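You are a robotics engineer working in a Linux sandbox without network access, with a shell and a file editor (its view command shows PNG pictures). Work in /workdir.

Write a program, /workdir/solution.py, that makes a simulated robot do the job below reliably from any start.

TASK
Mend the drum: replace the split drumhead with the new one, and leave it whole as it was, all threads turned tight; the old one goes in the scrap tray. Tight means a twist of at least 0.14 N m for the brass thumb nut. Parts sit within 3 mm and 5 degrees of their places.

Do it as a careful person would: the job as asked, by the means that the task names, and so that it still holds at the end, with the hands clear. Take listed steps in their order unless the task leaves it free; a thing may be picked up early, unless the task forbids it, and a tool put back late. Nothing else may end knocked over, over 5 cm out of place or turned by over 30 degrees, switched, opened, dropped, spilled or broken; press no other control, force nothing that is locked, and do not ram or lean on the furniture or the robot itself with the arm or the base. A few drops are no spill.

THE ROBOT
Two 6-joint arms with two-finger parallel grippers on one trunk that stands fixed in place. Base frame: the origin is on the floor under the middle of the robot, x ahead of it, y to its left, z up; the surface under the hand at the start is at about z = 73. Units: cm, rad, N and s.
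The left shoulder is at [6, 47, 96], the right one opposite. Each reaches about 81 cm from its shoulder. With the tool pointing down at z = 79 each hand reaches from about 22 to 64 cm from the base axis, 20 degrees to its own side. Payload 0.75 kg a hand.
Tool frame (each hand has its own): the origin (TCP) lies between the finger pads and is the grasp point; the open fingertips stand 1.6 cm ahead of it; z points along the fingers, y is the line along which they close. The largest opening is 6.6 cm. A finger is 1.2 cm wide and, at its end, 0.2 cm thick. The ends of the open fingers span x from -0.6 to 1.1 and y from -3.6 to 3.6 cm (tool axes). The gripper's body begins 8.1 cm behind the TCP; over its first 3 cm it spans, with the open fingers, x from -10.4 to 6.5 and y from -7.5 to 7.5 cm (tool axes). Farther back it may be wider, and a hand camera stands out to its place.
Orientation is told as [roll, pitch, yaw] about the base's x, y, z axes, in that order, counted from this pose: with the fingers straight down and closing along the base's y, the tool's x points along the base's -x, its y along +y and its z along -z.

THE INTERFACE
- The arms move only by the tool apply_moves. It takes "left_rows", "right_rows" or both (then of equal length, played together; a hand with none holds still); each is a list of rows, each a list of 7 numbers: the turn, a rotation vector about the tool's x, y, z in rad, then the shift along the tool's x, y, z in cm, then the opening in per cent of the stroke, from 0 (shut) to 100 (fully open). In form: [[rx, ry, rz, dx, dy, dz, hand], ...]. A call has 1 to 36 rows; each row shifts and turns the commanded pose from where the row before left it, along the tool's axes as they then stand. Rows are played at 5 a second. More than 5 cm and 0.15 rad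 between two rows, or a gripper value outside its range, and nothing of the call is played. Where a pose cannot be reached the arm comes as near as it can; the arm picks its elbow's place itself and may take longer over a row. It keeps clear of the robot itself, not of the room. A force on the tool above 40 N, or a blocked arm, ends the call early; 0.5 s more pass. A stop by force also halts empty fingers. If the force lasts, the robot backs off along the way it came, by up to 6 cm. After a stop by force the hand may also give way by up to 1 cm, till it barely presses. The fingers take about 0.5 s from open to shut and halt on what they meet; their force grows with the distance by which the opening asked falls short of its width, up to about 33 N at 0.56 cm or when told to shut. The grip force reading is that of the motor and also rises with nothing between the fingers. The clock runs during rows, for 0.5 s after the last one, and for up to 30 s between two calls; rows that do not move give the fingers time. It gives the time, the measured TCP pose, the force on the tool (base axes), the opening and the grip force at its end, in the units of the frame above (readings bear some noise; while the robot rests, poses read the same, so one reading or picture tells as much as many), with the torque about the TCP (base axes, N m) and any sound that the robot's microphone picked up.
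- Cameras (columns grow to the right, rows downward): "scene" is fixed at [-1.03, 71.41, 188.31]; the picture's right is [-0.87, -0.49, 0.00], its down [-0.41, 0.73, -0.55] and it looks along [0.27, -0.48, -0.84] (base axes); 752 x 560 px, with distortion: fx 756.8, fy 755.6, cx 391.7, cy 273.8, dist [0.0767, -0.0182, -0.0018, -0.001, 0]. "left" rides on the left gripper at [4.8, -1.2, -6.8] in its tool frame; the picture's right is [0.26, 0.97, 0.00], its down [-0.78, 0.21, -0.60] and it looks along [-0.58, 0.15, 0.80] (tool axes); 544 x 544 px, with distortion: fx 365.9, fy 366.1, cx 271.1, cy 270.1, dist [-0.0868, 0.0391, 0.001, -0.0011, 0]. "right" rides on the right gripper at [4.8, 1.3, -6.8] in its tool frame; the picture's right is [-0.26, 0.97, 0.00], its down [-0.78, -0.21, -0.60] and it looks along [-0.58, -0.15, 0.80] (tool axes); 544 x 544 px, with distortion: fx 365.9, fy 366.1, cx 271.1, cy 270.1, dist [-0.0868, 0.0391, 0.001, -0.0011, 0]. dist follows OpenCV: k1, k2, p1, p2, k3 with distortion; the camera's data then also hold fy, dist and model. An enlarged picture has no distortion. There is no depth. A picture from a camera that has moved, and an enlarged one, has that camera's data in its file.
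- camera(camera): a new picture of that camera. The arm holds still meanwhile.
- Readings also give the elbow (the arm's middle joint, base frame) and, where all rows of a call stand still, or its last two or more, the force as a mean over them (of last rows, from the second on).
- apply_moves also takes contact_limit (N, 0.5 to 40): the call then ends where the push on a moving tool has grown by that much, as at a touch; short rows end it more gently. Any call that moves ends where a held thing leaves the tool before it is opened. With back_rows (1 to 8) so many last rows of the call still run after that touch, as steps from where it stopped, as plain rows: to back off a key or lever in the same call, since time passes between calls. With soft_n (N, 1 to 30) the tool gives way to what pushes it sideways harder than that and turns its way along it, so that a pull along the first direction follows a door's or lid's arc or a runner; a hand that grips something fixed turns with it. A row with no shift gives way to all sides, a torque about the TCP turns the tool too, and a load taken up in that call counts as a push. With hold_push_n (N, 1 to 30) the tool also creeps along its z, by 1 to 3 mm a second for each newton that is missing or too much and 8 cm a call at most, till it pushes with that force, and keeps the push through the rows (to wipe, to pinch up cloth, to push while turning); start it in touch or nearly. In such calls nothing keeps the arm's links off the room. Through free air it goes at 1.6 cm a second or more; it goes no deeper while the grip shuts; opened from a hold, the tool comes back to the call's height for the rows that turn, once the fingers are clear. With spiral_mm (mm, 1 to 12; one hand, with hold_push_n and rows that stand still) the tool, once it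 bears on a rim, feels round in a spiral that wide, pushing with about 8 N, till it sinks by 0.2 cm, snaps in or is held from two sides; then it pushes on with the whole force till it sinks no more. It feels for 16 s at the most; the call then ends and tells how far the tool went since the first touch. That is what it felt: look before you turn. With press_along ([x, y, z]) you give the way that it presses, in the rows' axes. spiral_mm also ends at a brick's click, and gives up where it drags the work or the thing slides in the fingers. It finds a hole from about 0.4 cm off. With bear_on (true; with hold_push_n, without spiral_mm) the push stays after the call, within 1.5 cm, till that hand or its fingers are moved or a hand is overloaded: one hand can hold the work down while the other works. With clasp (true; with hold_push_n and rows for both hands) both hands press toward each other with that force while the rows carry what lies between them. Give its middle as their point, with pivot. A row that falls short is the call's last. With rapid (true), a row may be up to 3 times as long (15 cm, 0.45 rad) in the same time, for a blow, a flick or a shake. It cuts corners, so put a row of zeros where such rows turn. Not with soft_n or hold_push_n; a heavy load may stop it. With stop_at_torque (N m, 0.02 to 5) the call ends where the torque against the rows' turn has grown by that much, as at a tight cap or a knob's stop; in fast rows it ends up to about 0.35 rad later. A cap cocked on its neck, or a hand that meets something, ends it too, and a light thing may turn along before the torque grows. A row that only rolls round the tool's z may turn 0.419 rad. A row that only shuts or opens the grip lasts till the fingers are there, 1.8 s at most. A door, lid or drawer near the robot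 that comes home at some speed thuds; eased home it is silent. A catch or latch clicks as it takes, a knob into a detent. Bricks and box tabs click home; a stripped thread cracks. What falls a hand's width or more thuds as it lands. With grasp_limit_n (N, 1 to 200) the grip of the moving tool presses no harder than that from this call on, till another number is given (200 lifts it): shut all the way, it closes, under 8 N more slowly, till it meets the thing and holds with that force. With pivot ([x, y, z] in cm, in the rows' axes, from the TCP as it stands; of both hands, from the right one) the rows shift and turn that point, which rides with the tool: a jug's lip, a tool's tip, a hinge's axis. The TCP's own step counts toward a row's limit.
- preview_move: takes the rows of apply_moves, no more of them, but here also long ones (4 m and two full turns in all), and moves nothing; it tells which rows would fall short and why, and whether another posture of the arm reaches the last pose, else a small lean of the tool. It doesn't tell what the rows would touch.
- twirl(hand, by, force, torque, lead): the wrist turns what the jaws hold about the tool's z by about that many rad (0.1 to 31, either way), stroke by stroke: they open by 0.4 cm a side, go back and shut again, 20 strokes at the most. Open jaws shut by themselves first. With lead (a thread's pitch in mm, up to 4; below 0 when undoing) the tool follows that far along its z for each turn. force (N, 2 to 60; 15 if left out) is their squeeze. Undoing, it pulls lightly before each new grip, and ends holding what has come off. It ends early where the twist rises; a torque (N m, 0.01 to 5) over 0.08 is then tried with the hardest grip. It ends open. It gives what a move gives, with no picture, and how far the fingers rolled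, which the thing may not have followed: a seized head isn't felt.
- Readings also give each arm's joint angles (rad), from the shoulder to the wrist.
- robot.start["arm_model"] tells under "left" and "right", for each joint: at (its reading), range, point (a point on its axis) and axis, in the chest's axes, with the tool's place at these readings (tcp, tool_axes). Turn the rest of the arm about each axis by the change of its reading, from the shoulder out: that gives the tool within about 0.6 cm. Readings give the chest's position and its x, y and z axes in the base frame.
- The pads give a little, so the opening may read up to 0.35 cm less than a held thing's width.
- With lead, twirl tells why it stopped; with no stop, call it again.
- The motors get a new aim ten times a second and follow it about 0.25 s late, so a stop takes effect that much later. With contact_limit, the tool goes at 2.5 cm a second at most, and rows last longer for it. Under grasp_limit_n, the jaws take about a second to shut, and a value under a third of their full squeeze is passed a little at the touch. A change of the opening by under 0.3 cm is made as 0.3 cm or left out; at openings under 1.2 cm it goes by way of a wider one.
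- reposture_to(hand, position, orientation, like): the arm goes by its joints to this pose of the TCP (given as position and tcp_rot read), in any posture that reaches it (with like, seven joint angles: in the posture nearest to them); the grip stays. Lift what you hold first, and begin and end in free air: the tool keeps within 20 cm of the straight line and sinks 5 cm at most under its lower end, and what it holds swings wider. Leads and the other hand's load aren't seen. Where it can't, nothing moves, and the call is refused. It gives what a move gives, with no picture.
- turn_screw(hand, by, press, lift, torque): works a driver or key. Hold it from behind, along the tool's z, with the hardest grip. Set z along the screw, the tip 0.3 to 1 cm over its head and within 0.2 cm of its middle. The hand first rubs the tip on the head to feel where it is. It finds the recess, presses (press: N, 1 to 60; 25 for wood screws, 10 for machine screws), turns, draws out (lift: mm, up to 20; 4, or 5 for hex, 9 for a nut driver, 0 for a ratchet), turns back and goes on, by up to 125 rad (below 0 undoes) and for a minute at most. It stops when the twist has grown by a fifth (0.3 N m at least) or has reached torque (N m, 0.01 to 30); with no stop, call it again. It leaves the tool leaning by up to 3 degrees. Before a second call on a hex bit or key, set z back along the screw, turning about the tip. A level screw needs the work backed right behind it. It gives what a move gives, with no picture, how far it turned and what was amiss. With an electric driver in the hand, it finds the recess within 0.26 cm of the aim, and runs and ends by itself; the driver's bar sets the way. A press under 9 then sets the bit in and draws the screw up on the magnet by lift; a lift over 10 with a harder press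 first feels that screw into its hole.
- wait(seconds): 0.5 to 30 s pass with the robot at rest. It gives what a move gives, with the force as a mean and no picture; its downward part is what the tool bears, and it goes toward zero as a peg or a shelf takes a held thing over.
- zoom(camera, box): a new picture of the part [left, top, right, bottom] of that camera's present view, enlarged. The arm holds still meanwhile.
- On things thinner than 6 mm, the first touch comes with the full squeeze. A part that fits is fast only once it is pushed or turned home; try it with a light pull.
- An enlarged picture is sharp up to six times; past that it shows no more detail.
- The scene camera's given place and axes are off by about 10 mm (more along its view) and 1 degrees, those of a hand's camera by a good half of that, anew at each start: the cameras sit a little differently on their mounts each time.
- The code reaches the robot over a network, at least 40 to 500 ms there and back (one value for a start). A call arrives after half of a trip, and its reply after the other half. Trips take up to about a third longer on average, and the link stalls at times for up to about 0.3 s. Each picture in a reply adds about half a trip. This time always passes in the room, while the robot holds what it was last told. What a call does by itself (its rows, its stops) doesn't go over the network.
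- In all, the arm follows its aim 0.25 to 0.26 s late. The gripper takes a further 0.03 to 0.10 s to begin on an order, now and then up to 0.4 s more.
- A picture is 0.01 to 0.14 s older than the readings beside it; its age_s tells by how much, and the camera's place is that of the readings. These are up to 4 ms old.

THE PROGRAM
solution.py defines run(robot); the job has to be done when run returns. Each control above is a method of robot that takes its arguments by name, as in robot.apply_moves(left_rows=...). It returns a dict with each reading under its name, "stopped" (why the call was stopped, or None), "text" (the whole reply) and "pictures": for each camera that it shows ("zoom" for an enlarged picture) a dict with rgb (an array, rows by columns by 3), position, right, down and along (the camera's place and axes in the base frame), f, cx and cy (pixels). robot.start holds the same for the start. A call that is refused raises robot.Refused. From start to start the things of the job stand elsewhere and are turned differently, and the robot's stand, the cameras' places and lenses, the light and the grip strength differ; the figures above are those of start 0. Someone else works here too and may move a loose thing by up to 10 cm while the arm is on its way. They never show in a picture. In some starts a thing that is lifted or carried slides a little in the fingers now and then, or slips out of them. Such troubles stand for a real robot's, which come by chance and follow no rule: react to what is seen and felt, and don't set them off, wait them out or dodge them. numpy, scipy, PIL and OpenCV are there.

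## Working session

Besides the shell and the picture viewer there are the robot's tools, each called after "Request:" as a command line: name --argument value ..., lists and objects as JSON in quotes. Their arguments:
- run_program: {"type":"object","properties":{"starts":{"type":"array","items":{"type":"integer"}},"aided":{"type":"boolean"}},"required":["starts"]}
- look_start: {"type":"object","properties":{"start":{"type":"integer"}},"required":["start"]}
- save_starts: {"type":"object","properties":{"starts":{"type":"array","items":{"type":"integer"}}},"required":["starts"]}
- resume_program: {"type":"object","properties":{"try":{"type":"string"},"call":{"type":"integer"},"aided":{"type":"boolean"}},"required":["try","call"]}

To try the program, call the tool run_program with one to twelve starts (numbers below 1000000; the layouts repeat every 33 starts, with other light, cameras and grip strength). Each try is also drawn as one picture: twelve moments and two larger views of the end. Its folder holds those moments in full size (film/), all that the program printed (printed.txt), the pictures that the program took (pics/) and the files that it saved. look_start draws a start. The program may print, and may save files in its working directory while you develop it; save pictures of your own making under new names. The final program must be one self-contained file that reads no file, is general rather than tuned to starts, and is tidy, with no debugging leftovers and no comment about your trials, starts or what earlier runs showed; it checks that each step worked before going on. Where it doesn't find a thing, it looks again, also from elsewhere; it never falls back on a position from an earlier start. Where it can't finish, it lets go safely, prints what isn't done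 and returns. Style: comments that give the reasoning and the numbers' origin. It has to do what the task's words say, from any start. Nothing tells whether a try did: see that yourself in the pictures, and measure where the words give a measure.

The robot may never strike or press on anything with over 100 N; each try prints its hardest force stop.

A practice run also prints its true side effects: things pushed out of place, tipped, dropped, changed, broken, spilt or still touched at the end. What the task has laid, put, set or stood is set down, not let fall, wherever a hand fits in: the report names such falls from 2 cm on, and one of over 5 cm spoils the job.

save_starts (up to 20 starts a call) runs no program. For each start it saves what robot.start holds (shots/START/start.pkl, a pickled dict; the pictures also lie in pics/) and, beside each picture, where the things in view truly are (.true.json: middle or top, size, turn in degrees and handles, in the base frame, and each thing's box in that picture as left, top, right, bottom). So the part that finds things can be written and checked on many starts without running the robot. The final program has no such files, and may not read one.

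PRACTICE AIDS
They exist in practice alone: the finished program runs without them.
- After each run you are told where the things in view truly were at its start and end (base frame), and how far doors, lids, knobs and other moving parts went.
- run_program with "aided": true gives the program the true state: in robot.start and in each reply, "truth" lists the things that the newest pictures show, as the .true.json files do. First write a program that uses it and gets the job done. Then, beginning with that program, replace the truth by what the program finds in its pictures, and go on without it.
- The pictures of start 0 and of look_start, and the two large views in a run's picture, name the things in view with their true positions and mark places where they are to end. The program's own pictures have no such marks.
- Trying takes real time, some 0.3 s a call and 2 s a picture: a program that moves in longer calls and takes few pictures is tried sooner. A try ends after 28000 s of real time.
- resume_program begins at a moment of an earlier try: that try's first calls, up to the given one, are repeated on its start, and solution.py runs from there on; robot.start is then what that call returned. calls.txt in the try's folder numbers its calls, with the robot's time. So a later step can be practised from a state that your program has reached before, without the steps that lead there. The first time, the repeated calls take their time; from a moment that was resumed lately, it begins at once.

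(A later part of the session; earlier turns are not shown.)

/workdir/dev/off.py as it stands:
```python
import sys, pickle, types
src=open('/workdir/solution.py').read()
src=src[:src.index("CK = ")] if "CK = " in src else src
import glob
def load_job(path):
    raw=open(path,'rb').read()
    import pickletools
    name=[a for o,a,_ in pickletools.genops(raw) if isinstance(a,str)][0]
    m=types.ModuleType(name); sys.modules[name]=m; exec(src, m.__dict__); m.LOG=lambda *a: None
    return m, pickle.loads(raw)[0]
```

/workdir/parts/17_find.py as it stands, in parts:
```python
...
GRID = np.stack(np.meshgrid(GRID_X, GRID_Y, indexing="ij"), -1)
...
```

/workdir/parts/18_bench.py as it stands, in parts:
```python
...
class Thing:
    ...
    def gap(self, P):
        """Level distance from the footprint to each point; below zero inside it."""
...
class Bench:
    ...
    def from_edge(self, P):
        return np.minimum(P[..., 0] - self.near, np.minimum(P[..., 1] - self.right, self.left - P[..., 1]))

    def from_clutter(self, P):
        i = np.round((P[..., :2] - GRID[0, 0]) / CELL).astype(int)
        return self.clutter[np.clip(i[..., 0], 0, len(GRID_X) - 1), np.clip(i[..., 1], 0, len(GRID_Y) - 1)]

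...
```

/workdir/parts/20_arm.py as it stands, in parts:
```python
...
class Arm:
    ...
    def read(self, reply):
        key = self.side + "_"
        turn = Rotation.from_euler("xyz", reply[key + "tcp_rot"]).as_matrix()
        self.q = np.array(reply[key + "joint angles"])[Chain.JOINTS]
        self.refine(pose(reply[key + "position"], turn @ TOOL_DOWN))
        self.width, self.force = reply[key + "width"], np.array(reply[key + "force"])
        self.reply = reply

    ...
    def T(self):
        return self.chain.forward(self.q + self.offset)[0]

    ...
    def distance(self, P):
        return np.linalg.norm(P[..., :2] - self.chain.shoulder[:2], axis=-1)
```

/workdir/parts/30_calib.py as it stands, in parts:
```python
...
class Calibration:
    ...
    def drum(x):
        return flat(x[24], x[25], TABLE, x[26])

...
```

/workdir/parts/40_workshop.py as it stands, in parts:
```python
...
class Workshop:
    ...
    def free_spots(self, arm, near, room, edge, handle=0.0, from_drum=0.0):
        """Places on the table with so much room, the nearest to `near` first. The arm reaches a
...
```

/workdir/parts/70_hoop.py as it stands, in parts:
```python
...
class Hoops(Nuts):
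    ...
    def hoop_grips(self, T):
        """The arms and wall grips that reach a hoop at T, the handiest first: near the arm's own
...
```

Request:
run_program --starts '[86,87,92,93,94,95,96,97,98,99,78,73]' --aided true

```text
start 86: the program ran to its end; ended at 3129 s after 2405 calls; force stops 0; side effects: none; picture: runs/067_start86/film.png
truly, at the start (base frame, cm): blue drum shell middle [41.6, 0.8, 76.2], turned -78.0 degrees; drum hoop middle [41.6, 0.8, 79.0], turned -78.0 degrees; new drumhead middle [42.5, -27.2, 77.5], turned -76.0 degrees; brass thumb nut middle [48.5, -6.9, 79.5], turned -78.0 degrees; brass thumb nut middle [51.7, 2.9, 79.5], turned -78.0 degrees; brass thumb nut middle [44.8, 10.7, 79.5], turned -78.0 degrees; brass thumb nut middle [34.6, 8.6, 79.5], turned -78.0 degrees; brass thumb nut middle [31.4, -1.3, 79.5], turned -78.0 degrees; brass thumb nut middle [38.3, -9.1, 79.5], turned -78.0 degrees; split drumhead middle [41.6, 0.8, 78.0], turned -78.0 degrees; drum scrap top [41.7, 34.9, 73.4], turned -94.0 degrees; scrap tray middle [41.7, 34.9, 74.4], turned -94.0 degrees
truly, at the end (base frame, cm): blue drum shell middle [42.6, -0.2, 76.2], turned -82.0 degrees; drum hoop middle [42.6, -0.2, 78.9], turned -82.0 degrees; new drumhead middle [42.6, -0.2, 78.0], turned 54.0 degrees; brass thumb nut middle [49.0, -8.3, 79.5], turned -39.0 degrees; brass thumb nut middle [52.9, 1.3, 79.5], turned -8.0 degrees; brass thumb nut middle [46.4, 9.5, 79.5], turned -22.0 degrees; brass thumb nut middle [36.1, 8.0, 79.5], turned -179.0 degrees; brass thumb nut middle [32.3, -1.7, 79.5], turned 94.0 degrees; brass thumb nut middle [38.7, -9.9, 79.5], turned 160.0 degrees; split drumhead middle [42.3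, 33.0, 74.1], turned -132.0 degrees; drum scrap top [41.7, 34.9, 73.4], turned -94.0 degrees; scrap tray middle [41.7, 34.9, 74.4], turned -94.0 degrees; round wooden rest middle [42.5, -27.2, 75.5], turned -76.0 degrees
The drum is mended.

start 87: the program ran to its end; ended at 2797 s after 2112 calls; force stops 0; side effects: none; picture: runs/067_start87/film.png
truly, at the start (base frame, cm): blue drum shell middle [39.3, -3.3, 76.2], turned -76.0 degrees; drum hoop middle [39.3, -3.3, 79.0], turned -76.0 degrees; new drumhead middle [37.2, -35.5, 77.5], turned -126.0 degrees; brass thumb nut middle [46.5, -10.8, 79.5], turned -76.0 degrees; brass thumb nut middle [49.4, -0.9, 79.5], turned -76.0 degrees; brass thumb nut middle [42.2, 6.7, 79.5], turned -76.0 degrees; brass thumb nut middle [32.1, 4.2, 79.5], turned -76.0 degrees; brass thumb nut middle [29.2, -5.8, 79.5], turned -76.0 degrees; brass thumb nut middle [36.3, -13.3, 79.5], turned -76.0 degrees; split drumhead middle [39.3, -3.3, 78.0], turned -76.0 degrees; drum scrap top [35.8, 27.8, 73.4], turned -101.0 degrees; scrap tray middle [35.8, 27.8, 74.4], turned -101.0 degrees
truly, at the end (base frame, cm): blue drum shell middle [39.2, -3.3, 76.2], turned -76.0 degrees; drum hoop middle [39.3, -3.2, 78.9], turned -76.0 degrees; new drumhead middle [39.3, -3.2, 78.0], turned -141.0 degrees; brass thumb nut middle [46.4, -10.8, 79.5], turned -78.0 degrees; brass thumb nut middle [49.3, -0.8, 79.5], turned -22.0 degrees; brass thumb nut middle [42.1, 6.7, 79.5], turned -160.0 degrees; brass thumb nut middle [32.0, 4.2, 79.5], turned 49.0 degrees; brass thumb nut middle [29.1, -5.7, 79.5], turned 143.0 degrees; brass thumb nut middle [36.3, -13.3, 79.5], turned -84.0 degrees; split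 drumhead middle [34.9, 26.1, 74.1], turned -41.0 degrees; drum scrap top [35.8, 27.8, 73.4], turned -101.0 degrees; round wooden rest middle [37.2, -35.5, 75.5], turned -126.0 degrees; scrap tray middle [35.8, 27.8, 74.4], turned -101.0 degrees
The drum is mended.

start 92: the program ran to its end; ended at 887 s after 524 calls; force stops 0; side effects: none; picture: runs/067_start92/film.png
truly, at the start (base frame, cm): blue drum shell middle [51.1, -12.4, 76.2], turned -122.0 degrees; drum hoop middle [51.1, -12.4, 79.0], turned -122.0 degrees; new drumhead middle [47.7, -47.9, 77.5], turned -112.0 degrees; brass thumb nut middle [50.8, -22.8, 79.5], turned -122.0 degrees; brass thumb nut middle [59.9, -17.9, 79.5], turned -122.0 degrees; brass thumb nut middle [60.3, -7.5, 79.5], turned -122.0 degrees; brass thumb nut middle [51.5, -2.0, 79.5], turned -122.0 degrees; brass thumb nut middle [42.3, -6.9, 79.5], turned -122.0 degrees; brass thumb nut middle [41.9, -17.3, 79.5], turned -122.0 degrees; split drumhead middle [51.1, -12.4, 78.0], turned -122.0 degrees; drum scrap top [51.7, 20.1, 73.4], turned -116.0 degrees; scrap tray middle [51.7, 20.1, 74.4], turned -116.0 degrees
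truly, at the end (base frame, cm): blue drum shell middle [42.3, -26.6, 76.2], turned -105.0 degrees; drum hoop middle [42.2, -26.5, 78.9], turned -105.0 degrees; new drumhead middle [47.7, -47.9, 77.5], turned -112.0 degrees; brass thumb nut middle [42.3, -75.9, 74.2], turned 127.0 degrees; brass thumb nut middle [47.9, -66.6, 74.2], turned 165.0 degrees; brass thumb nut middle [53.2, -68.8, 74.2], turned 168.0 degrees; brass thumb nut middle [42.0, -65.6, 74.2], turned 136.0 degrees; brass thumb nut middle [49.3, -72.4, 74.2], turned 133.0 degrees; brass thumb nut middle [44.1, -70.6, 74.2], turned 130.0 degrees; split drumhead middle [42.3, -26.5, 78.0], turned -105.0 degrees; drum scrap top [51.7, 20.1, 73.4], turned -116.0 degrees
Stopped: there is no way for a hand to carry the hoop. Not done: lift the hoop off; lay the split head in the scrap tray; seat the new head; put the hoop back; put the nuts back; tighten the nuts; put the drum back in its place; clear the hands.

start 93: the program ran to its end; ended at 2476 s after 1803 calls; force stops 0; side effects: none; picture: runs/067_start93/film.png
truly, at the start (base frame, cm): blue drum shell middle [39.2, -8.3, 76.2], turned -114.0 degrees; drum hoop middle [39.2, -8.3, 79.0], turned -114.0 degrees; new drumhead middle [43.2, -36.2, 77.5], turned -92.0 degrees; brass thumb nut middle [40.3, -18.6, 79.5], turned -114.0 degrees; brass thumb nut middle [48.7, -12.5, 79.5], turned -114.0 degrees; brass thumb nut middle [47.6, -2.2, 79.5], turned -114.0 degrees; brass thumb nut middle [38.1, 2.1, 79.5], turned -114.0 degrees; brass thumb nut middle [29.7, -4.0, 79.5], turned -114.0 degrees; brass thumb nut middle [30.8, -14.4, 79.5], turned -114.0 degrees; split drumhead middle [39.2, -8.3, 78.0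], turned -114.0 degrees; drum scrap top [39.3, 23.1, 73.4], turned -78.0 degrees; scrap tray middle [39.3, 23.1, 74.4], turned -78.0 degrees; drum leaflet middle [69.4, -6.4, 86.3], turned -95.0 degrees
truly, at the end (base frame, cm): blue drum shell middle [39.1, -8.2, 76.2], turned -115.0 degrees; drum hoop middle [39.1, -8.1, 78.9], turned -115.0 degrees; new drumhead middle [39.1, -8.1, 78.0], turned -92.0 degrees; brass thumb nut middle [40.0, -18.5, 79.5], turned -106.0 degrees; brass thumb nut middle [48.5, -12.6, 79.5], turned -75.0 degrees; brass thumb nut middle [47.6, -2.2, 79.5], turned -110.0 degrees; brass thumb nut middle [38.2, 2.2, 79.5], turned 69.0 degrees; brass thumb nut middle [29.7, -3.8, 79.5], turned 49.0 degrees; brass thumb nut middle [30.6, -14.1, 79.5], turned 118.0 degrees; split drumhead middle [39.3, 21.4, 74.1], turned -77.0 degrees; drum scrap top [39.3, 23.1, 73.4], turned -78.0 degrees; round wooden rest middle [43.2, -36.2, 75.5], turned -92.0 degrees; scrap tray middle [39.3, 23.1, 74.4], turned -78.0 degrees
The drum is mended.

start 94: the program ran to its end; ended at 3150 s after 2400 calls; force stops 0; side effects: none; picture: runs/067_start94/film.png
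truly, at the start (base frame, cm): blue drum shell middle [47.5, -7.2, 76.2], turned -94.0 degrees; drum hoop middle [47.5, -7.2, 79.0], turned -94.0 degrees; new drumhead middle [36.4, -33.8, 77.5], turned -86.0 degrees; brass thumb nut middle [52.0, -16.5, 79.5], turned -94.0 degrees; brass thumb nut middle [57.8, -7.9, 79.5], turned -94.0 degrees; brass thumb nut middle [53.3, 1.4, 79.5], turned -94.0 degrees; brass thumb nut middle [42.9, 2.2, 79.5], turned -94.0 degrees; brass thumb nut middle [37.1, -6.4, 79.5], turned -94.0 degrees; brass thumb nut middle [41.6, -15.8, 79.5], turned -94.0 degrees; split drumhead middle [47.5, -7.2, 78.0], turned -94.0 degrees; drum scrap top [44.4, 23.4, 73.4], turned -62.0 degrees; scrap tray middle [44.4, 23.4, 74.4], turned -62.0 degrees
truly, at the end (base frame, cm): blue drum shell middle [47.3, -7.0, 76.2], turned -90.0 degrees; drum hoop middle [47.3, -6.9, 78.9], turned -90.0 degrees; new drumhead middle [47.3, -6.9, 78.0], turned 171.0 degrees; brass thumb nut middle [52.5, -15.9, 79.5], turned -151.0 degrees; brass thumb nut middle [57.7, -6.9, 79.5], turned -48.0 degrees; brass thumb nut middle [52.4, 2.1, 79.5], turned -90.0 degrees; brass thumb nut middle [42.0, 2.0, 79.5], turned -60.0 degrees; brass thumb nut middle [36.9, -7.0, 79.5], turned 11.0 degrees; brass thumb nut middle [42.1, -16.0, 79.5], turned 137.0 degrees; split drumhead middle [46.1, 24.1, 74.1], turned 148.0 degrees; drum scrap top [44.4, 23.4, 73.4], turned -62.0 degrees; round wooden rest middle [36.4, -33.8, 75.5], turned -86.0 degrees; scrap tray middle [44.4, 23.4, 74.4], turned -62.0 degrees
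The drum is mended.

start 95: the program ran to its end; ended at 2661 s after 1984 calls; force stops 0; side effects: none; picture: runs/067_start95/film.png
truly, at the start (base frame, cm): blue drum shell middle [40.1, -5.5, 76.2], turned -89.0 degrees; drum hoop middle [40.1, -5.5, 79.0], turned -89.0 degrees; new drumhead middle [42.7, -29.6, 77.5], turned -71.0 degrees; brass thumb nut middle [45.4, -14.4, 79.5], turned -89.0 degrees; brass thumb nut middle [50.5, -5.3, 79.5], turned -89.0 degrees; brass thumb nut middle [45.1, 3.6, 79.5], turned -89.0 degrees; brass thumb nut middle [34.7, 3.4, 79.5], turned -89.0 degrees; brass thumb nut middle [29.7, -5.7, 79.5], turned -89.0 degrees; brass thumb nut middle [35.0, -14.6, 79.5], turned -89.0 degrees; split drumhead middle [40.1, -5.5, 78.0], turned -89.0 degrees; drum scrap top [40.1, 30.1, 73.4], turned -112.0 degrees; round wooden rest middle [42.7, -29.6, 75.5], turned -71.0 degrees; scrap tray middle [40.1, 30.1, 74.4], turned -112.0 degrees
truly, at the end (base frame, cm): blue drum shell middle [40.3, -5.5, 76.2], turned -93.0 degrees; drum hoop middle [40.3, -5.5, 78.9], turned -93.0 degrees; new drumhead middle [40.3, -5.6, 78.0], turned -93.0 degrees; brass thumb nut middle [45.1, -14.8, 79.5], turned -61.0 degrees; brass thumb nut middle [50.7, -6.1, 79.5], turned -44.0 degrees; brass thumb nut middle [46.0, 3.2, 79.5], turned -168.0 degrees; brass thumb nut middle [35.6, 3.7, 79.5], turned 115.0 degrees; brass thumb nut middle [29.9, -5.0, 79.5], turned 41.0 degrees; brass thumb nut middle [34.7, -14.3, 79.5], turned -146.0 degrees; split drumhead middle [40.6, 28.5, 74.1], turned 2.0 degrees; drum scrap top [40.1, 30.1, 73.4], turned -112.0 degrees; round wooden rest middle [42.7, -29.6, 75.5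], turned -71.0 degrees; scrap tray middle [40.1, 30.1, 74.4], turned -112.0 degrees
The drum is mended.

start 96: the program ran to its end; ended at 2860 s after 1968 calls; force stops 0; side effects: none; picture: runs/067_start96/film.png
truly, at the start (base frame, cm): blue drum shell middle [50.6, -10.1, 76.2], turned -128.0 degrees; drum hoop middle [50.6, -10.1, 79.0], turned -128.0 degrees; new drumhead middle [44.0, -43.4, 77.5], turned -105.0 degrees; brass thumb nut middle [49.2, -20.4, 79.5], turned -128.0 degrees; brass thumb nut middle [58.8, -16.5, 79.5], turned -128.0 degrees; brass thumb nut middle [60.3, -6.2, 79.5], turned -128.0 degrees; brass thumb nut middle [52.1, 0.2, 79.5], turned -128.0 degrees; brass thumb nut middle [42.5, -3.7, 79.5], turned -128.0 degrees; brass thumb nut middle [41.0, -14.0, 79.5], turned -128.0 degrees; split drumhead middle [50.6, -10.1, 78.0], turned -128.0 degrees; drum scrap top [50.0, 20.5, 73.4], turned -74.0 degrees; scrap tray middle [50.0, 20.5, 74.4], turned -74.0 degrees; drum leaflet middle [79.0, -5.4, 86.3], turned -87.0 degrees
truly, at the end (base frame, cm): blue drum shell middle [50.9, -10.4, 76.2], turned -132.0 degrees; drum hoop middle [51.0, -10.4, 78.9], turned -132.0 degrees; new drumhead middle [51.1, -10.4, 78.0], turned -114.0 degrees; brass thumb nut middle [48.7, -20.6, 79.5], turned 120.0 degrees; brass thumb nut middle [58.6, -17.4, 79.5], turned -119.0 degrees; brass thumb nut middle [60.8, -7.3, 79.5], turned -167.0 degrees; brass thumb nut middle [53.2, -0.3, 79.5], turned -136.0 degrees; brass thumb nut middle [43.2, -3.4, 79.5], turned 70.0 degrees; brass thumb nut middle [41.0, -13.6, 79.5], turned 9.0 degrees; split drumhead middle [52.1, 20.3, 74.1], turned 5.0 degrees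; drum scrap top [50.0, 20.5, 73.4], turned -74.0 degrees; round wooden rest middle [44.0, -43.4, 75.5], turned -105.0 degrees
The drum is mended.

start 97: the program ran to its end; ended at 2959 s after 1929 calls; force stops 0; side effects: none; picture: runs/067_start97/film.png
truly, at the start (base frame, cm): blue drum shell middle [43.1, -3.7, 76.2], turned -60.0 degrees; drum hoop middle [43.1, -3.7, 79.0], turned -60.0 degrees; new drumhead middle [35.7, -32.7, 77.5], turned -94.0 degrees; brass thumb nut middle [52.1, -8.9, 79.5], turned -60.0 degrees; brass thumb nut middle [52.1, 1.5, 79.5], turned -60.0 degrees; brass thumb nut middle [43.1, 6.7, 79.5], turned -60.0 degrees; brass thumb nut middle [34.1, 1.6, 79.5], turned -60.0 degrees; brass thumb nut middle [34.0, -8.8, 79.5], turned -60.0 degrees; brass thumb nut middle [43.0, -14.1, 79.5], turned -60.0 degrees; split drumhead middle [43.1, -3.7, 78.0], turned -60.0 degrees; drum scrap top [44.5, 29.7, 73.4], turned -114.0 degrees; scrap tray middle [44.5, 29.7, 74.4], turned -114.0 degrees; drum leaflet middle [73.7, 11.7, 86.3], turned -90.0 degrees
truly, at the end (base frame, cm): blue drum shell middle [42.6, -3.2, 76.2], turned -57.0 degrees; drum hoop middle [42.6, -3.3, 78.9], turned -57.0 degrees; new drumhead middle [42.6, -3.3, 78.0], turned 8.0 degrees; brass thumb nut middle [51.9, -7.9, 79.5], turned -160.0 degrees; brass thumb nut middle [51.3, 2.5, 79.5], turned -16.0 degrees; brass thumb nut middle [42.1, 7.2, 79.5], turned -106.0 degrees; brass thumb nut middle [33.3, 1.5, 79.5], turned -165.0 degrees; brass thumb nut middle [33.9, -8.9, 79.5], turned -157.0 degrees; brass thumb nut middle [43.2, -13.6, 79.5], turned 88.0 degrees; split drumhead middle [44.6, 29.9, 74.1], turned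 11.0 degrees; drum scrap top [44.5, 29.7, 73.4], turned -114.0 degrees; round wooden rest middle [35.7, -32.7, 75.5], turned -94.0 degrees; scrap tray middle [44.5, 29.7, 74.4], turned -114.0 degrees
The drum is mended.

start 98: the program ran to its end; ended at 3247 s after 1982 calls; force stops 0; side effects: none; picture: runs/067_start98/film.png
truly, at the start (base frame, cm): blue drum shell middle [46.1, -2.6, 76.2], turned -125.0 degrees; drum hoop middle [46.1, -2.6, 79.0], turned -125.0 degrees; new drumhead middle [39.3, -30.9, 77.5], turned -103.0 degrees; brass thumb nut middle [45.2, -13.0, 79.5], turned -125.0 degrees; brass thumb nut middle [54.6, -8.6, 79.5], turned -125.0 degrees; brass thumb nut middle [55.5, 1.7, 79.5], turned -125.0 degrees; brass thumb nut middle [47.0, 7.7, 79.5], turned -125.0 degrees; brass thumb nut middle [37.6, 3.3, 79.5], turned -125.0 degrees; brass thumb nut middle [36.7, -7.0, 79.5], turned -125.0 degrees; split drumhead middle [46.1, -2.6, 78.0], turned -125.0 degrees; drum scrap top [44.7, 32.7, 73.4], turned -109.0 degrees; scrap tray middle [44.7, 32.7, 74.4], turned -109.0 degrees
truly, at the end (base frame, cm): blue drum shell middle [45.9, -2.0, 76.2], turned -120.0 degrees; drum hoop middle [45.8, -2.0, 78.9], turned -119.0 degrees; new drumhead middle [45.9, -2.1, 78.0], turned -18.0 degrees; brass thumb nut middle [46.0, -12.4, 79.5], turned -44.0 degrees; brass thumb nut middle [54.9, -7.1, 79.5], turned -114.0 degrees; brass thumb nut middle [54.8, 3.3, 79.5], turned -148.0 degrees; brass thumb nut middle [45.8, 8.4, 79.5], turned 107.0 degrees; brass thumb nut middle [36.8, 3.1, 79.5], turned 81.0 degrees; brass thumb nut middle [36.9, -7.3, 79.5], turned -158.0 degrees; split drumhead middle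 [46.2, 33.7, 74.1], turned -85.0 degrees; drum scrap top [44.7, 32.7, 73.4], turned -109.0 degrees; round wooden rest middle [39.3, -30.9, 75.5], turned -103.0 degrees; scrap tray middle [44.7, 32.7, 74.4], turned -109.0 degrees
The drum is mended.

start 99: the program ran to its end; ended at 2992 s after 2111 calls; force stops 0; side effects: none; picture: runs/067_start99/film.png
truly, at the start (base frame, cm): blue drum shell middle [44.0, -3.1, 76.2], turned -99.0 degrees; drum hoop middle [44.1, -3.1, 79.0], turned -99.0 degrees; new drumhead middle [41.1, -32.4, 77.5], turned -70.0 degrees; brass thumb nut middle [47.8, -12.8, 79.5], turned -99.0 degrees; brass thumb nut middle [54.3, -4.7, 79.5], turned -99.0 degrees; brass thumb nut middle [50.5, 5.0, 79.5], turned -99.0 degrees; brass thumb nut middle [40.3, 6.6, 79.5], turned -99.0 degrees; brass thumb nut middle [33.8, -1.5, 79.5], turned -99.0 degrees; brass thumb nut middle [37.6, -11.2, 79.5], turned -99.0 degrees; split drumhead middle [44.0, -3.1, 78.0], turned -99.0 degrees; drum scrap top [33.4, 27.5, 73.4], turned -78.0 degrees; scrap tray middle [33.4, 27.5, 74.4], turned -78.0 degrees
truly, at the end (base frame, cm): blue drum shell middle [44.5, -2.7, 76.2], turned -99.0 degrees; drum hoop middle [44.6, -2.7, 78.9], turned -99.0 degrees; new drumhead middle [44.6, -2.7, 78.0], turned -164.0 degrees; brass thumb nut middle [48.2, -12.4, 79.5], turned -82.0 degrees; brass thumb nut middle [54.8, -4.4, 79.5], turned -73.0 degrees; brass thumb nut middle [51.1, 5.3, 79.5], turned -115.0 degrees; brass thumb nut middle [40.8, 7.0, 79.5], turned 127.0 degrees; brass thumb nut middle [34.3, -1.0, 79.5], turned -158.0 degrees; brass thumb nut middle [37.9, -10.8, 79.5], turned 123.0 degrees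; split drumhead middle [32.7, 25.0, 74.1], turned 27.0 degrees; drum scrap top [33.4, 27.5, 73.4], turned -78.0 degrees; round wooden rest middle [41.1, -32.4, 75.5], turned -70.0 degrees; scrap tray middle [33.4, 27.5, 74.4], turned -78.0 degrees
The drum is mended.

start 78: the program ran to its end; ended at 3064 s after 2048 calls; force stops 0; side effects: none; picture: runs/067_start78/film.png
truly, at the start (base frame, cm): blue drum shell middle [42.6, -2.4, 76.2], turned -99.0 degrees; drum hoop middle [42.6, -2.4, 79.0], turned -99.0 degrees; new drumhead middle [40.1, -32.0, 77.5], turned -53.0 degrees; brass thumb nut middle [46.3, -12.1, 79.5], turned -99.0 degrees; brass thumb nut middle [52.8, -4.0, 79.5], turned -99.0 degrees; brass thumb nut middle [49.1, 5.7, 79.5], turned -99.0 degrees; brass thumb nut middle [38.9, 7.4, 79.5], turned -99.0 degrees; brass thumb nut middle [32.3, -0.7, 79.5], turned -99.0 degrees; brass thumb nut middle [36.0, -10.4, 79.5], turned -99.0 degrees; split drumhead middle [42.6, -2.4, 78.0], turned -99.0 degrees; drum scrap top [46.7, 29.1, 73.4], turned -109.0 degrees; scrap tray middle [46.7, 29.1, 74.4], turned -109.0 degrees
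truly, at the end (base frame, cm): blue drum shell middle [42.1, -2.2, 76.2], turned -98.0 degrees; drum hoop middle [42.2, -2.1, 78.9], turned -98.0 degrees; new drumhead middle [42.2, -2.1, 78.0], turned -98.0 degrees; brass thumb nut middle [46.0, -11.8, 79.5], turned -152.0 degrees; brass thumb nut middle [52.4, -3.7, 79.5], turned -54.0 degrees; brass thumb nut middle [48.5, 6.0, 79.5], turned -103.0 degrees; brass thumb nut middle [38.2, 7.5, 79.5], turned -31.0 degrees; brass thumb nut middle [31.8, -0.7, 79.5], turned -1.0 degrees; brass thumb nut middle [35.7, -10.4, 79.5], turned 137.0 degrees; split drumhead middle [46.6, 29.0, 74.1], turned 93.0 degrees; round wooden rest middle [40.1, -32.0, 75.5], turned -53.0 degrees; scrap tray middle [46.7, 29.1, 74.4], turned -109.0 degrees
The drum is mended.

start 73: the program ran to its end; ended at 3448 s after 2251 calls; force stops 0; side effects: none; picture: runs/067_start73/film.png
truly, at the start (base frame, cm): blue drum shell middle [41.8, -7.2, 76.2], turned -54.0 degrees; drum hoop middle [41.8, -7.2, 79.0], turned -54.0 degrees; new drumhead middle [44.8, -36.9, 77.5], turned -97.0 degrees; brass thumb nut middle [51.3, -11.4, 79.5], turned -54.0 degrees; brass thumb nut middle [50.2, -1.0, 79.5], turned -54.0 degrees; brass thumb nut middle [40.7, 3.2, 79.5], turned -54.0 degrees; brass thumb nut middle [32.3, -2.9, 79.5], turned -54.0 degrees; brass thumb nut middle [33.4, -13.3, 79.5], turned -54.0 degrees; brass thumb nut middle [42.9, -17.5, 79.5], turned -54.0 degrees; split drumhead middle [41.8, -7.2, 78.0], turned -54.0 degrees; drum scrap top [53.7, 26.8, 73.4], turned -105.0 degrees; drum leaflet middle [75.6, -15.7, 86.3], turned -97.0 degrees
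truly, at the end (base frame, cm): blue drum shell middle [42.1, -7.4, 76.2], turned -59.0 degrees; drum hoop middle [42.1, -7.5, 78.9], turned -59.0 degrees; new drumhead middle [42.1, -7.5, 78.0], turned -120.0 degrees; brass thumb nut middle [51.2, -12.4, 79.5], turned -42.0 degrees; brass thumb nut middle [50.9, -2.0, 79.5], turned 4.0 degrees; brass thumb nut middle [41.8, 3.0, 79.5], turned -145.0 degrees; brass thumb nut middle [32.9, -2.5, 79.5], turned 142.0 degrees; brass thumb nut middle [33.2, -12.9, 79.5], turned 102.0 degrees; brass thumb nut middle [42.3, -17.8, 79.5], turned -60.0 degrees; split drumhead middle [53.9, 26.7, 74.1], turned 100.0 degrees; drum scrap top [53.7, 26.8, 73.4], turned -105.0 degrees; round wooden rest middle [44.8, -36.9, 75.5], turned -97.0 degrees
The drum is mended.
```

```bash
cd /workdir; grep -n "bench\|########\|checkpoint\|bring\|shift" runs/067_start92/log.txt | cut -c1-170 | tail -22; cat > /tmp/map.py <<'E'
exec(open('/workdir/dev/off.py').read())
import numpy as np, cv2
m,job=load_job(sys.argv[1]); b=job.bench
im=np.full(m.GRID.shape[:2]+(3,),230,np.uint8)
im[b.from_edge(m.GRID)<0]=120
im[b.from_clutter(m.GRID)<=0]=(0,0,200)
for t in b.things: im[t.gap(m.GRID)<0]=(200,100,0)
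im[np.abs(job.drum_home.gap(m.GRID))<0.3]=(0,150,0)
for a in job.arms:
    im[np.abs(a.distance(m.GRID)-m.REACH)<0.3]=0; im[np.abs(a.distance(m.GRID)-m.NEAREST)<0.3]=0
    s=job.free_spots(a, job.drum.at, m.EAR_END+2, m.HOOP_OUT+3, m.HOOP_IN); print(a.side,len(s), s[:3,:2])
    for p in s: i=np.round((p[:2]-m.GRID[0,0])/m.CELL).astype(int); im[i[0],i[1]]=(0,200,200)
cv2.imwrite('/tmp/a.png',cv2.resize(im[::-1,::-1],None,fx=3,fy=3,interpolation=0))
print(job.drum.at, [(a.side, round(float(a.distance((job.drum.T@g)[:3,3])),1)) for a,g in job.hoop_grips(job.drum.T)][:4])
E
python3 /tmp/map.py $(ls runs/067_start92/ck*.pkl | tail -1)
```

```text
1:######## look over the table 0
30:bench [ 51.25 -12.92] [ 47.563 -48.378] [52.505 19.404] 32.0 -85.5 57.5
31:== checkpoint 70 t 142.9 STEP look over the table
32:######## take the nuts off 142.9
72:== checkpoint 150 t 269.0 nut 4 off
112:== checkpoint 226 t 388.2 nut 5 off
151:== checkpoint 289 t 493.6 nut 3 off
154:bring (np.float64(268.9070796271638), np.float64(44.0), np.float64(-24.5), np.float64(-0.4113885516699002)) [ 51.955 -13.651  73.   ] -0.4113885516698895
157:shift [ -2.963 -13.049   0.      0.      0.      0.002] rum shell [51.9, -13.2, 76.2] y-113.0 t0
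165:shift [0.463 0.008 0.    0.    0.    0.003] rum shell [43.6, -23.8, 76.2] y-114.0 t0
204:== checkpoint 372 t 626.4 nut 2 off
243:== checkpoint 443 t 745.3 nut 0 off
282:== checkpoint 517 t 860.4 nut 1 off
283:== checkpoint 517 t 860.4 STEP take the nuts off
284:######## make room for the hands 860.4
288:== checkpoint 519 t 863.9 STEP make room for the hands
289:######## lift the hoop off 863.9
left 47 [[65. 41.]
 [62. 42.]
 [66. 41.]]
right 0 []
[ 42.084 -27.098  73.   ] [('right', 35.4), ('right', 33.1), ('right', 37.2), ('right', 34.9)]
```

View /tmp/a.png

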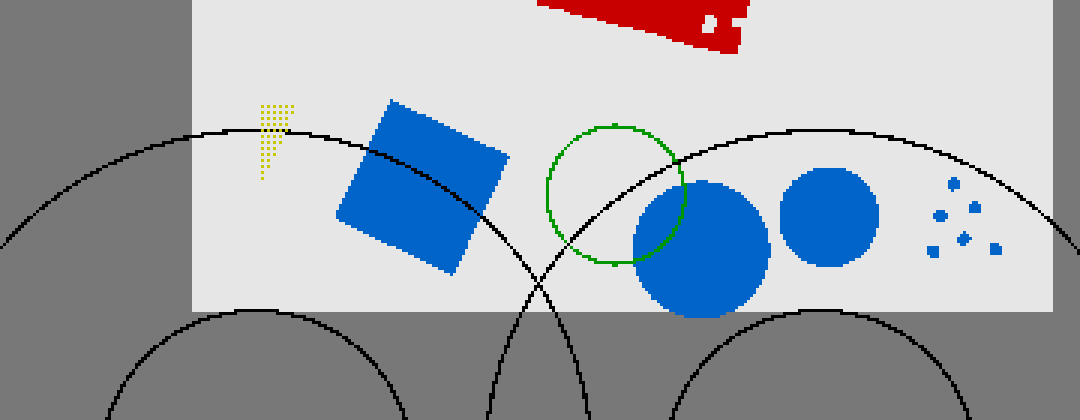

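```bash
cd /workdir; wc -l parts/*; cat parts/40_workshop.py
```

```text
   143 parts/00_base.py
   247 parts/10_vision.py
   164 parts/15_models.py
   108 parts/17_find.py
    72 parts/18_bench.py
   262 parts/20_arm.py
    66 parts/30_calib.py
   234 parts/40_workshop.py
   135 parts/50_shift.py
   288 parts/55_loose.py
   186 parts/60_nuts.py
   212 parts/70_hoop.py
   364 parts/75_heads.py
   225 parts/80_tighten.py
    67 parts/90_run.py
  2773 total


# ---------------------------------------------------------------- seeing and getting about

NEAREST, REACH = 26.0, 56.0  # level distances from a shoulder between which the fingers work straight down
APART = 17.0                 # between the two hands' axes; at 11 the robot's own guard steps in
MOVED = 13.0                 # how far from its last place a loose thing is looked for
# The share of its edges that a thing has to show: to be measured by, to be found anew, and to be
# known again where it just was. Most show 0.9; other things than the one sought give 0.5 at most.
CLEAR, SEEN, GLIMPSED = 0.72, 0.66, 0.55


class Workshop:
    """Both arms, what is known of the table, and how far the drum is taken apart."""

    # Bearing toward the robot's middle, distance from the shoulder and lean of each survey view.
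    SURVEY = [(1.1, 28, 0.05), (0.8, 40, 0.25), (0.0, 36, 0.25), (0.15, 22, -0.1)]
    # Distance, lean, yaw and roll of the calibration views: they turn each wrist joint both ways.
    CALIBRATION = [(32, 0.1, 0, 0), (27, 0, -0.8, 0), (27, 0, 0.8, 0),
                   (24, 0.5, 0, 0), (26, 0.1, 0, 0.3), (26, 0.1, 0, -0.3)]
    # Distance and lean of the views from which one hand watches the other at work, the best first.
    LOOKOUTS = [(27, 0.1), (27, 0.25), (31, 0.25), (31, 0.4), (36, 0.4), (36, 0.55), (42, 0.55), (48, 0.6)]

    def __init__(self, robot):
        self.arms = [Arm(robot, side, robot.start) for side in ("left", "right")]
        self.nuts = {k: 0.0 for k in range(6)}  # those on their studs, and how high above the ear
        self.hoop_on = self.head_on = True
        self.bench = None
        self.amiss = []  # what has gone wrong without stopping the job

    @property
    def drum_shape(self):
        return drum_shape(self.nuts, self.hoop_on, self.head_on)

    def other(self, arm):
        return self.arms[1 - self.arms.index(arm)]

    @staticmethod
    def home(arm):
        return arm.posture(downward([24, arm.sign * 42, 108], 0))

    def survey(self):
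        """Calibrate both arms on the drum, then map the table with the same pictures."""
        for arm in self.arms:
            arm.swing(self.home(arm))
        for height in (112, 118):
            shots = []
            for arm in self.arms:
                for inward, distance, lean in self.SURVEY:
                    yaw = -arm.sign * inward
                    place = arm.chain.shoulder * [1, 1, 0] + heading(yaw) * distance + UP * height
                    arm.swing(arm.posture(pose(place, rot(UP * yaw) @ rot([0, -lean, 0]) @ TOOL_DOWN)))
                    shots.append((arm, arm.picture()))
            drum = self.best_of(shots, self.drum_shape, TABLE, tilt=0.06, rise=2)
            drum = None if drum is None else self.calibrate(drum, shots)
            if drum is None:
                continue
            self.drum = Thing(drum, EAR_END, EAR_TOP + NUT_H + 0.7)
            head = self.best_of(shots, HEAD, TABLE - 0.5, others=[self.drum])  # its rest is lower than the shell
            tray = self.best_of(shots, TRAY, TABLE, others=[self.drum])
            if head is not None and tray is not None:
                self.new_head, self.tray = Thing(head, RING_R, SKIN - 0.5), Thing(tray, TRAY_HALF, TRAY_TOP, True)
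                self.drum_home = Thing(drum, EAR_END, 0.0)
                self.bench = Bench(bare_table([s for _, s in shots]), [self.drum, self.new_head, self.tray])
                LOG('bench', drum[:2, 3], head[:2, 3], tray[:2, 3], self.bench.near, self.bench.right, self.bench.left)  #dbg
                return
        raise Trouble("the drum, the new head and the tray were not all found")

    def best_of(self, shots, shape, z, **options):
        """The level pose from the nearest of the shots that show the shape well, or None."""
        found = []
        for arm, shot in shots:
            self.place_shot(arm, shot)
            fit = find(shot, shape, flat(45, 0, z), 100, **options)
            if fit.share > 0.8:
                found.append((norm(fit.T[:3, 3] - shot.T[:3, 3]) - 100 * fit.share, len(found), fit.T))
        return levelled(min(found)[2], z) if found else None

    @staticmethod
    def place_shot(arm, shot):
        """Give a shot taken with open fingers the pose that the newest calibration tells."""
        T = arm.chain.forward(shot.q + arm.offset)[0]
        shot.T, shot.hidden[:] = T @ arm.mount, 0
        for hull in finger_hulls(STROKE):
            shot.hide(apply(T, hull))

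    def calibrate(self, drum, shots):
        """Returns the drum's pose, or None. The views are taken anew if they disagree, as they do
        where the drum is moved meanwhile."""
        for _ in range(3):
            calibration = Calibration(self.arms, drum)
            for arm in self.arms:
                for i, (distance, lean, yaw, roll) in enumerate(self.CALIBRATION):
                    postures = (arm.posture(arm.viewing(drum[:3, 3] + UP * 6, distance, lean + more, yaw, roll))
                                for more in (0, 0.15, 0.3, 0.45, 0.6))
                    q = next((q for q in postures if q is not None), None)
                    if q is None:
                        continue
                    arm.swing(q)
                    shot = arm.picture()
                    if i < 3 and calibration.add_fingers(arm, shot):
                        calibration.solve()
                    self.place_shot(arm, shot)
                    shots.append((arm, shot))
                    fit = find(shot, self.drum_shape, drum, MOVED, tilt=0.06, rise=2)
                    if fit.share > CLEAR:
                        fit = fit_edges([shot], self.drum_shape, fit.T, [2, 2, 2, 0.06, 0.06, 0.1], (6, 4))
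                        calibration.add_drum(arm, shot, fit)
                        drum = calibration.solve()
                    LOG('cal', arm.side, i, round(fit.share, 2), fit.count, untwist(inv(drum) @ fit.T))  #dbg
                arm.swing(self.home(arm))
            LOG('cal', calibration.x, (calibration.residuals(calibration.x) ** 2).sum())  #dbg
            if calibration.sound():
                return drum
        return None

    def clearance(self, arm, T, besides=()):
        fingers = [[0, side * (arm.opening * STROKE / 200 + 0.3), TIP] for side in (1, -1)]
        return self.bench.clearance(apply(T, np.vstack([GRIPPER, fingers, arm.load])), besides)

    def go(self, arm, q, width=None, pace=1.0, company=False):
        """Swing to q through free air, by a higher way where the direct one passes too close.
        The other arm makes way first, unless its company is wanted."""
        other = self.other(arm)
        if not company and np.abs(other.q - self.home(other)).max() > 0.2:
            self.go(other, self.home(other), company=True)
        A, B = (arm.chain.forward(x + arm.offset)[0] for x in (arm.q, q))
        ends = [(T[:3, 3], self.clearance(arm, T) - 0.2) for T in (A, B)]

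        def clear(T):  # by 2.5 cm, as the arm trails and sags; by less only near an end that is tight itself
            needed = (room + 0.15 * max(norm(T[:3, 3] - p) - 3, 0) for p, room in ends)
            return self.clearance(arm, T) > min(2.5, *needed)

        for rise, inward in ((0, 0), (3, 0), (6, 0), (3, 8), (6, 8), (10, 0), (10, 12), (16, 12)):
            stops = [self.raised(arm, arm.q, rise), self.raised(arm, q, rise), q] if rise else [q]
            if inward:
                stops.insert(1, self.raised(arm, (arm.q + q) / 2, rise, inward))
            way = [a + (b - a) * t for a, b in zip([arm.q] + stops, stops) for t in np.linspace(0.05, 1, 20)]
            if all(clear(arm.chain.forward(x + arm.offset)[0]) for x in way):
                break
        else:
            stops = [self.raised(arm, arm.q, 10), self.home(arm), self.raised(arm, q, 10), q]
        LOG('go', arm.side, B[:3, 3], 'rise', rise, len(stops), round(min(r for _, r in ends), 1))  #dbg
        arm.swing(*stops, width=width, pace=pace)

    @staticmethod
    def raised(arm, q, rise, inward=0.0):
        """The posture that much higher and nearer; drawn in more where it would be out of reach."""
        T = arm.chain.forward(q + arm.offset)[0]
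        for more in (0.0, 0.3, 0.6, 1.0):
            higher = arm.solve(shifted(T, rise * UP - (inward + more * rise) * heading(arm.toward(T[:3, 3]))), q)
            if higher is not None:
                return higher
        return q

    def view(self, arm, target, distance, yaw=0.0, **options):
        """Take the hand to where it sees the target; returns the picture, or None."""
        for lean in (0, 0.15, -0.15, 0.3, -0.3, 0.45, 0.6, 0.75):
            T = arm.viewing(target, distance, lean, yaw)
            q = arm.posture(T) if self.clearance(arm, T) > 3 else None
            if q is not None:
                self.go(arm, q, None if len(arm.load) else STROKE, **options)
                return arm.look()
        return None

    def locate(self, thing, shape, name, arm=None, **looseness):
        """Bring a thing's pose up to date, from farther and farther off until it is seen. Returns
        the pose as fitted, with its tilt and height, and the picture."""
        arm = arm or min(self.arms, key=lambda a: a.distance(thing.at))
        others = [t for t in self.bench.things if t.half > REST_R and t.gap(thing.at) > 0]
        for looker, distance, yaw in ((arm, 27, 0), (arm, 38, 0.5), (self.other(arm), 38, 0), (arm, 42, -0.5)):
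            within = MOVED if distance < 30 else 2 * MOVED
            shot = self.view(looker, thing.at + UP * shape.height, distance, yaw)
            if shot is None:
                continue
            fit = match([shot], shape, thing.T, **looseness)
            if fit.share < 0.85:
                fit = max(fit, find(shot, shape, thing.T, within, others, **looseness), key=lambda f: f.share)
            keep(shot, name, (shape, fit.T)); LOG('locate', name, round(fit.share, 2), fit.count, untwist(inv(thing.T) @ fit.T))  #dbg
            if fit.share > SEEN:
                thing.T = levelled(fit.T, thing.at[2])
                return fit.T, shot
        raise Trouble(f"the {name} is not to be seen")

    def close_look(self, shot, thing, shape, pivot=ORIGIN, swing=0.0, step=0.1, tilt=0.005, rise=0.12,
                   enough=GLIMPSED):
        """Fit a thing in a picture from close by, where reflections take more of its edges; returns
        its pose as this camera tells it, or None."""
        fit = match_turned(shot, shape, thing.T, pivot, swing, tilt=tilt, rise=rise, step=step)
        keep(shot, 'close', (shape, fit.T)); LOG('close', round(fit.share, 2), fit.count, untwist(inv(thing.T) @ fit.T))  #dbg
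        if fit.share < enough or fit.count < 30:
            return None
        thing.T = levelled(fit.T, thing.at[2])
        return fit.T

    def lookout(self, arm, poses):
        """The other arm's posture for seeing the drum, well apart from this hand at these poses, or None."""
        eye, target = self.other(arm), self.drum.at + UP * 6
        shaft = np.outer(np.linspace(-24, TIP, 9), UP)
        busy = np.vstack([apply(T, shaft) for T in poses])
        for distance, lean in self.LOOKOUTS:
            T = eye.viewing(target, distance, lean)
            apart = np.linalg.norm(apply(T, shaft)[:, None] - busy, axis=-1).min()
            q = eye.posture(T) if apart > APART and self.clearance(eye, T) > 3 else None
            if q is not None:
                return q
        return None

    def watch(self, arm, poses):
        """Take the other hand to its lookout. Whatever it measures near the drum shares its errors
        with its own fit of the drum."""
        q = self.lookout(arm, poses)
        if q is None:
            raise Trouble("the drum cannot be watched by the free hand")
        self.go(self.other(arm), q, STROKE, company=True)

    def watched(self, arm):
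        """The other hand's picture, with this hand marked as covering the view."""
        shot = self.other(arm).look()
        arm.picture()  # its pose at about the same moment
        for hull in (*finger_hulls(arm.width), GRIPPER):
            shot.hide(apply(arm.T, hull), 8)
        return shot

    def free_spots(self, arm, near, room, edge, handle=0.0, from_drum=0.0):
        """Places on the table with so much room, the nearest to `near` first. The arm reaches a
        point that lies `handle` short of each."""
        bench, distance = self.bench, arm.distance(GRID) - handle
        drum = np.minimum(self.drum.gap(GRID), self.drum_home.gap(GRID))
        free = ((bench.room(GRID) > room) & (drum > max(room, from_drum)) & (bench.from_edge(GRID) > edge)
                & (bench.from_clutter(GRID) > max(room + 2, 11)) & (distance > NEAREST) & (distance < REACH - 3))
        spots = GRID[::2, ::2][free[::2, ::2]]
        order = np.argsort(np.linalg.norm(spots - near[:2], axis=1))
        return np.c_[spots[order], np.full(len(order), TABLE)]
```

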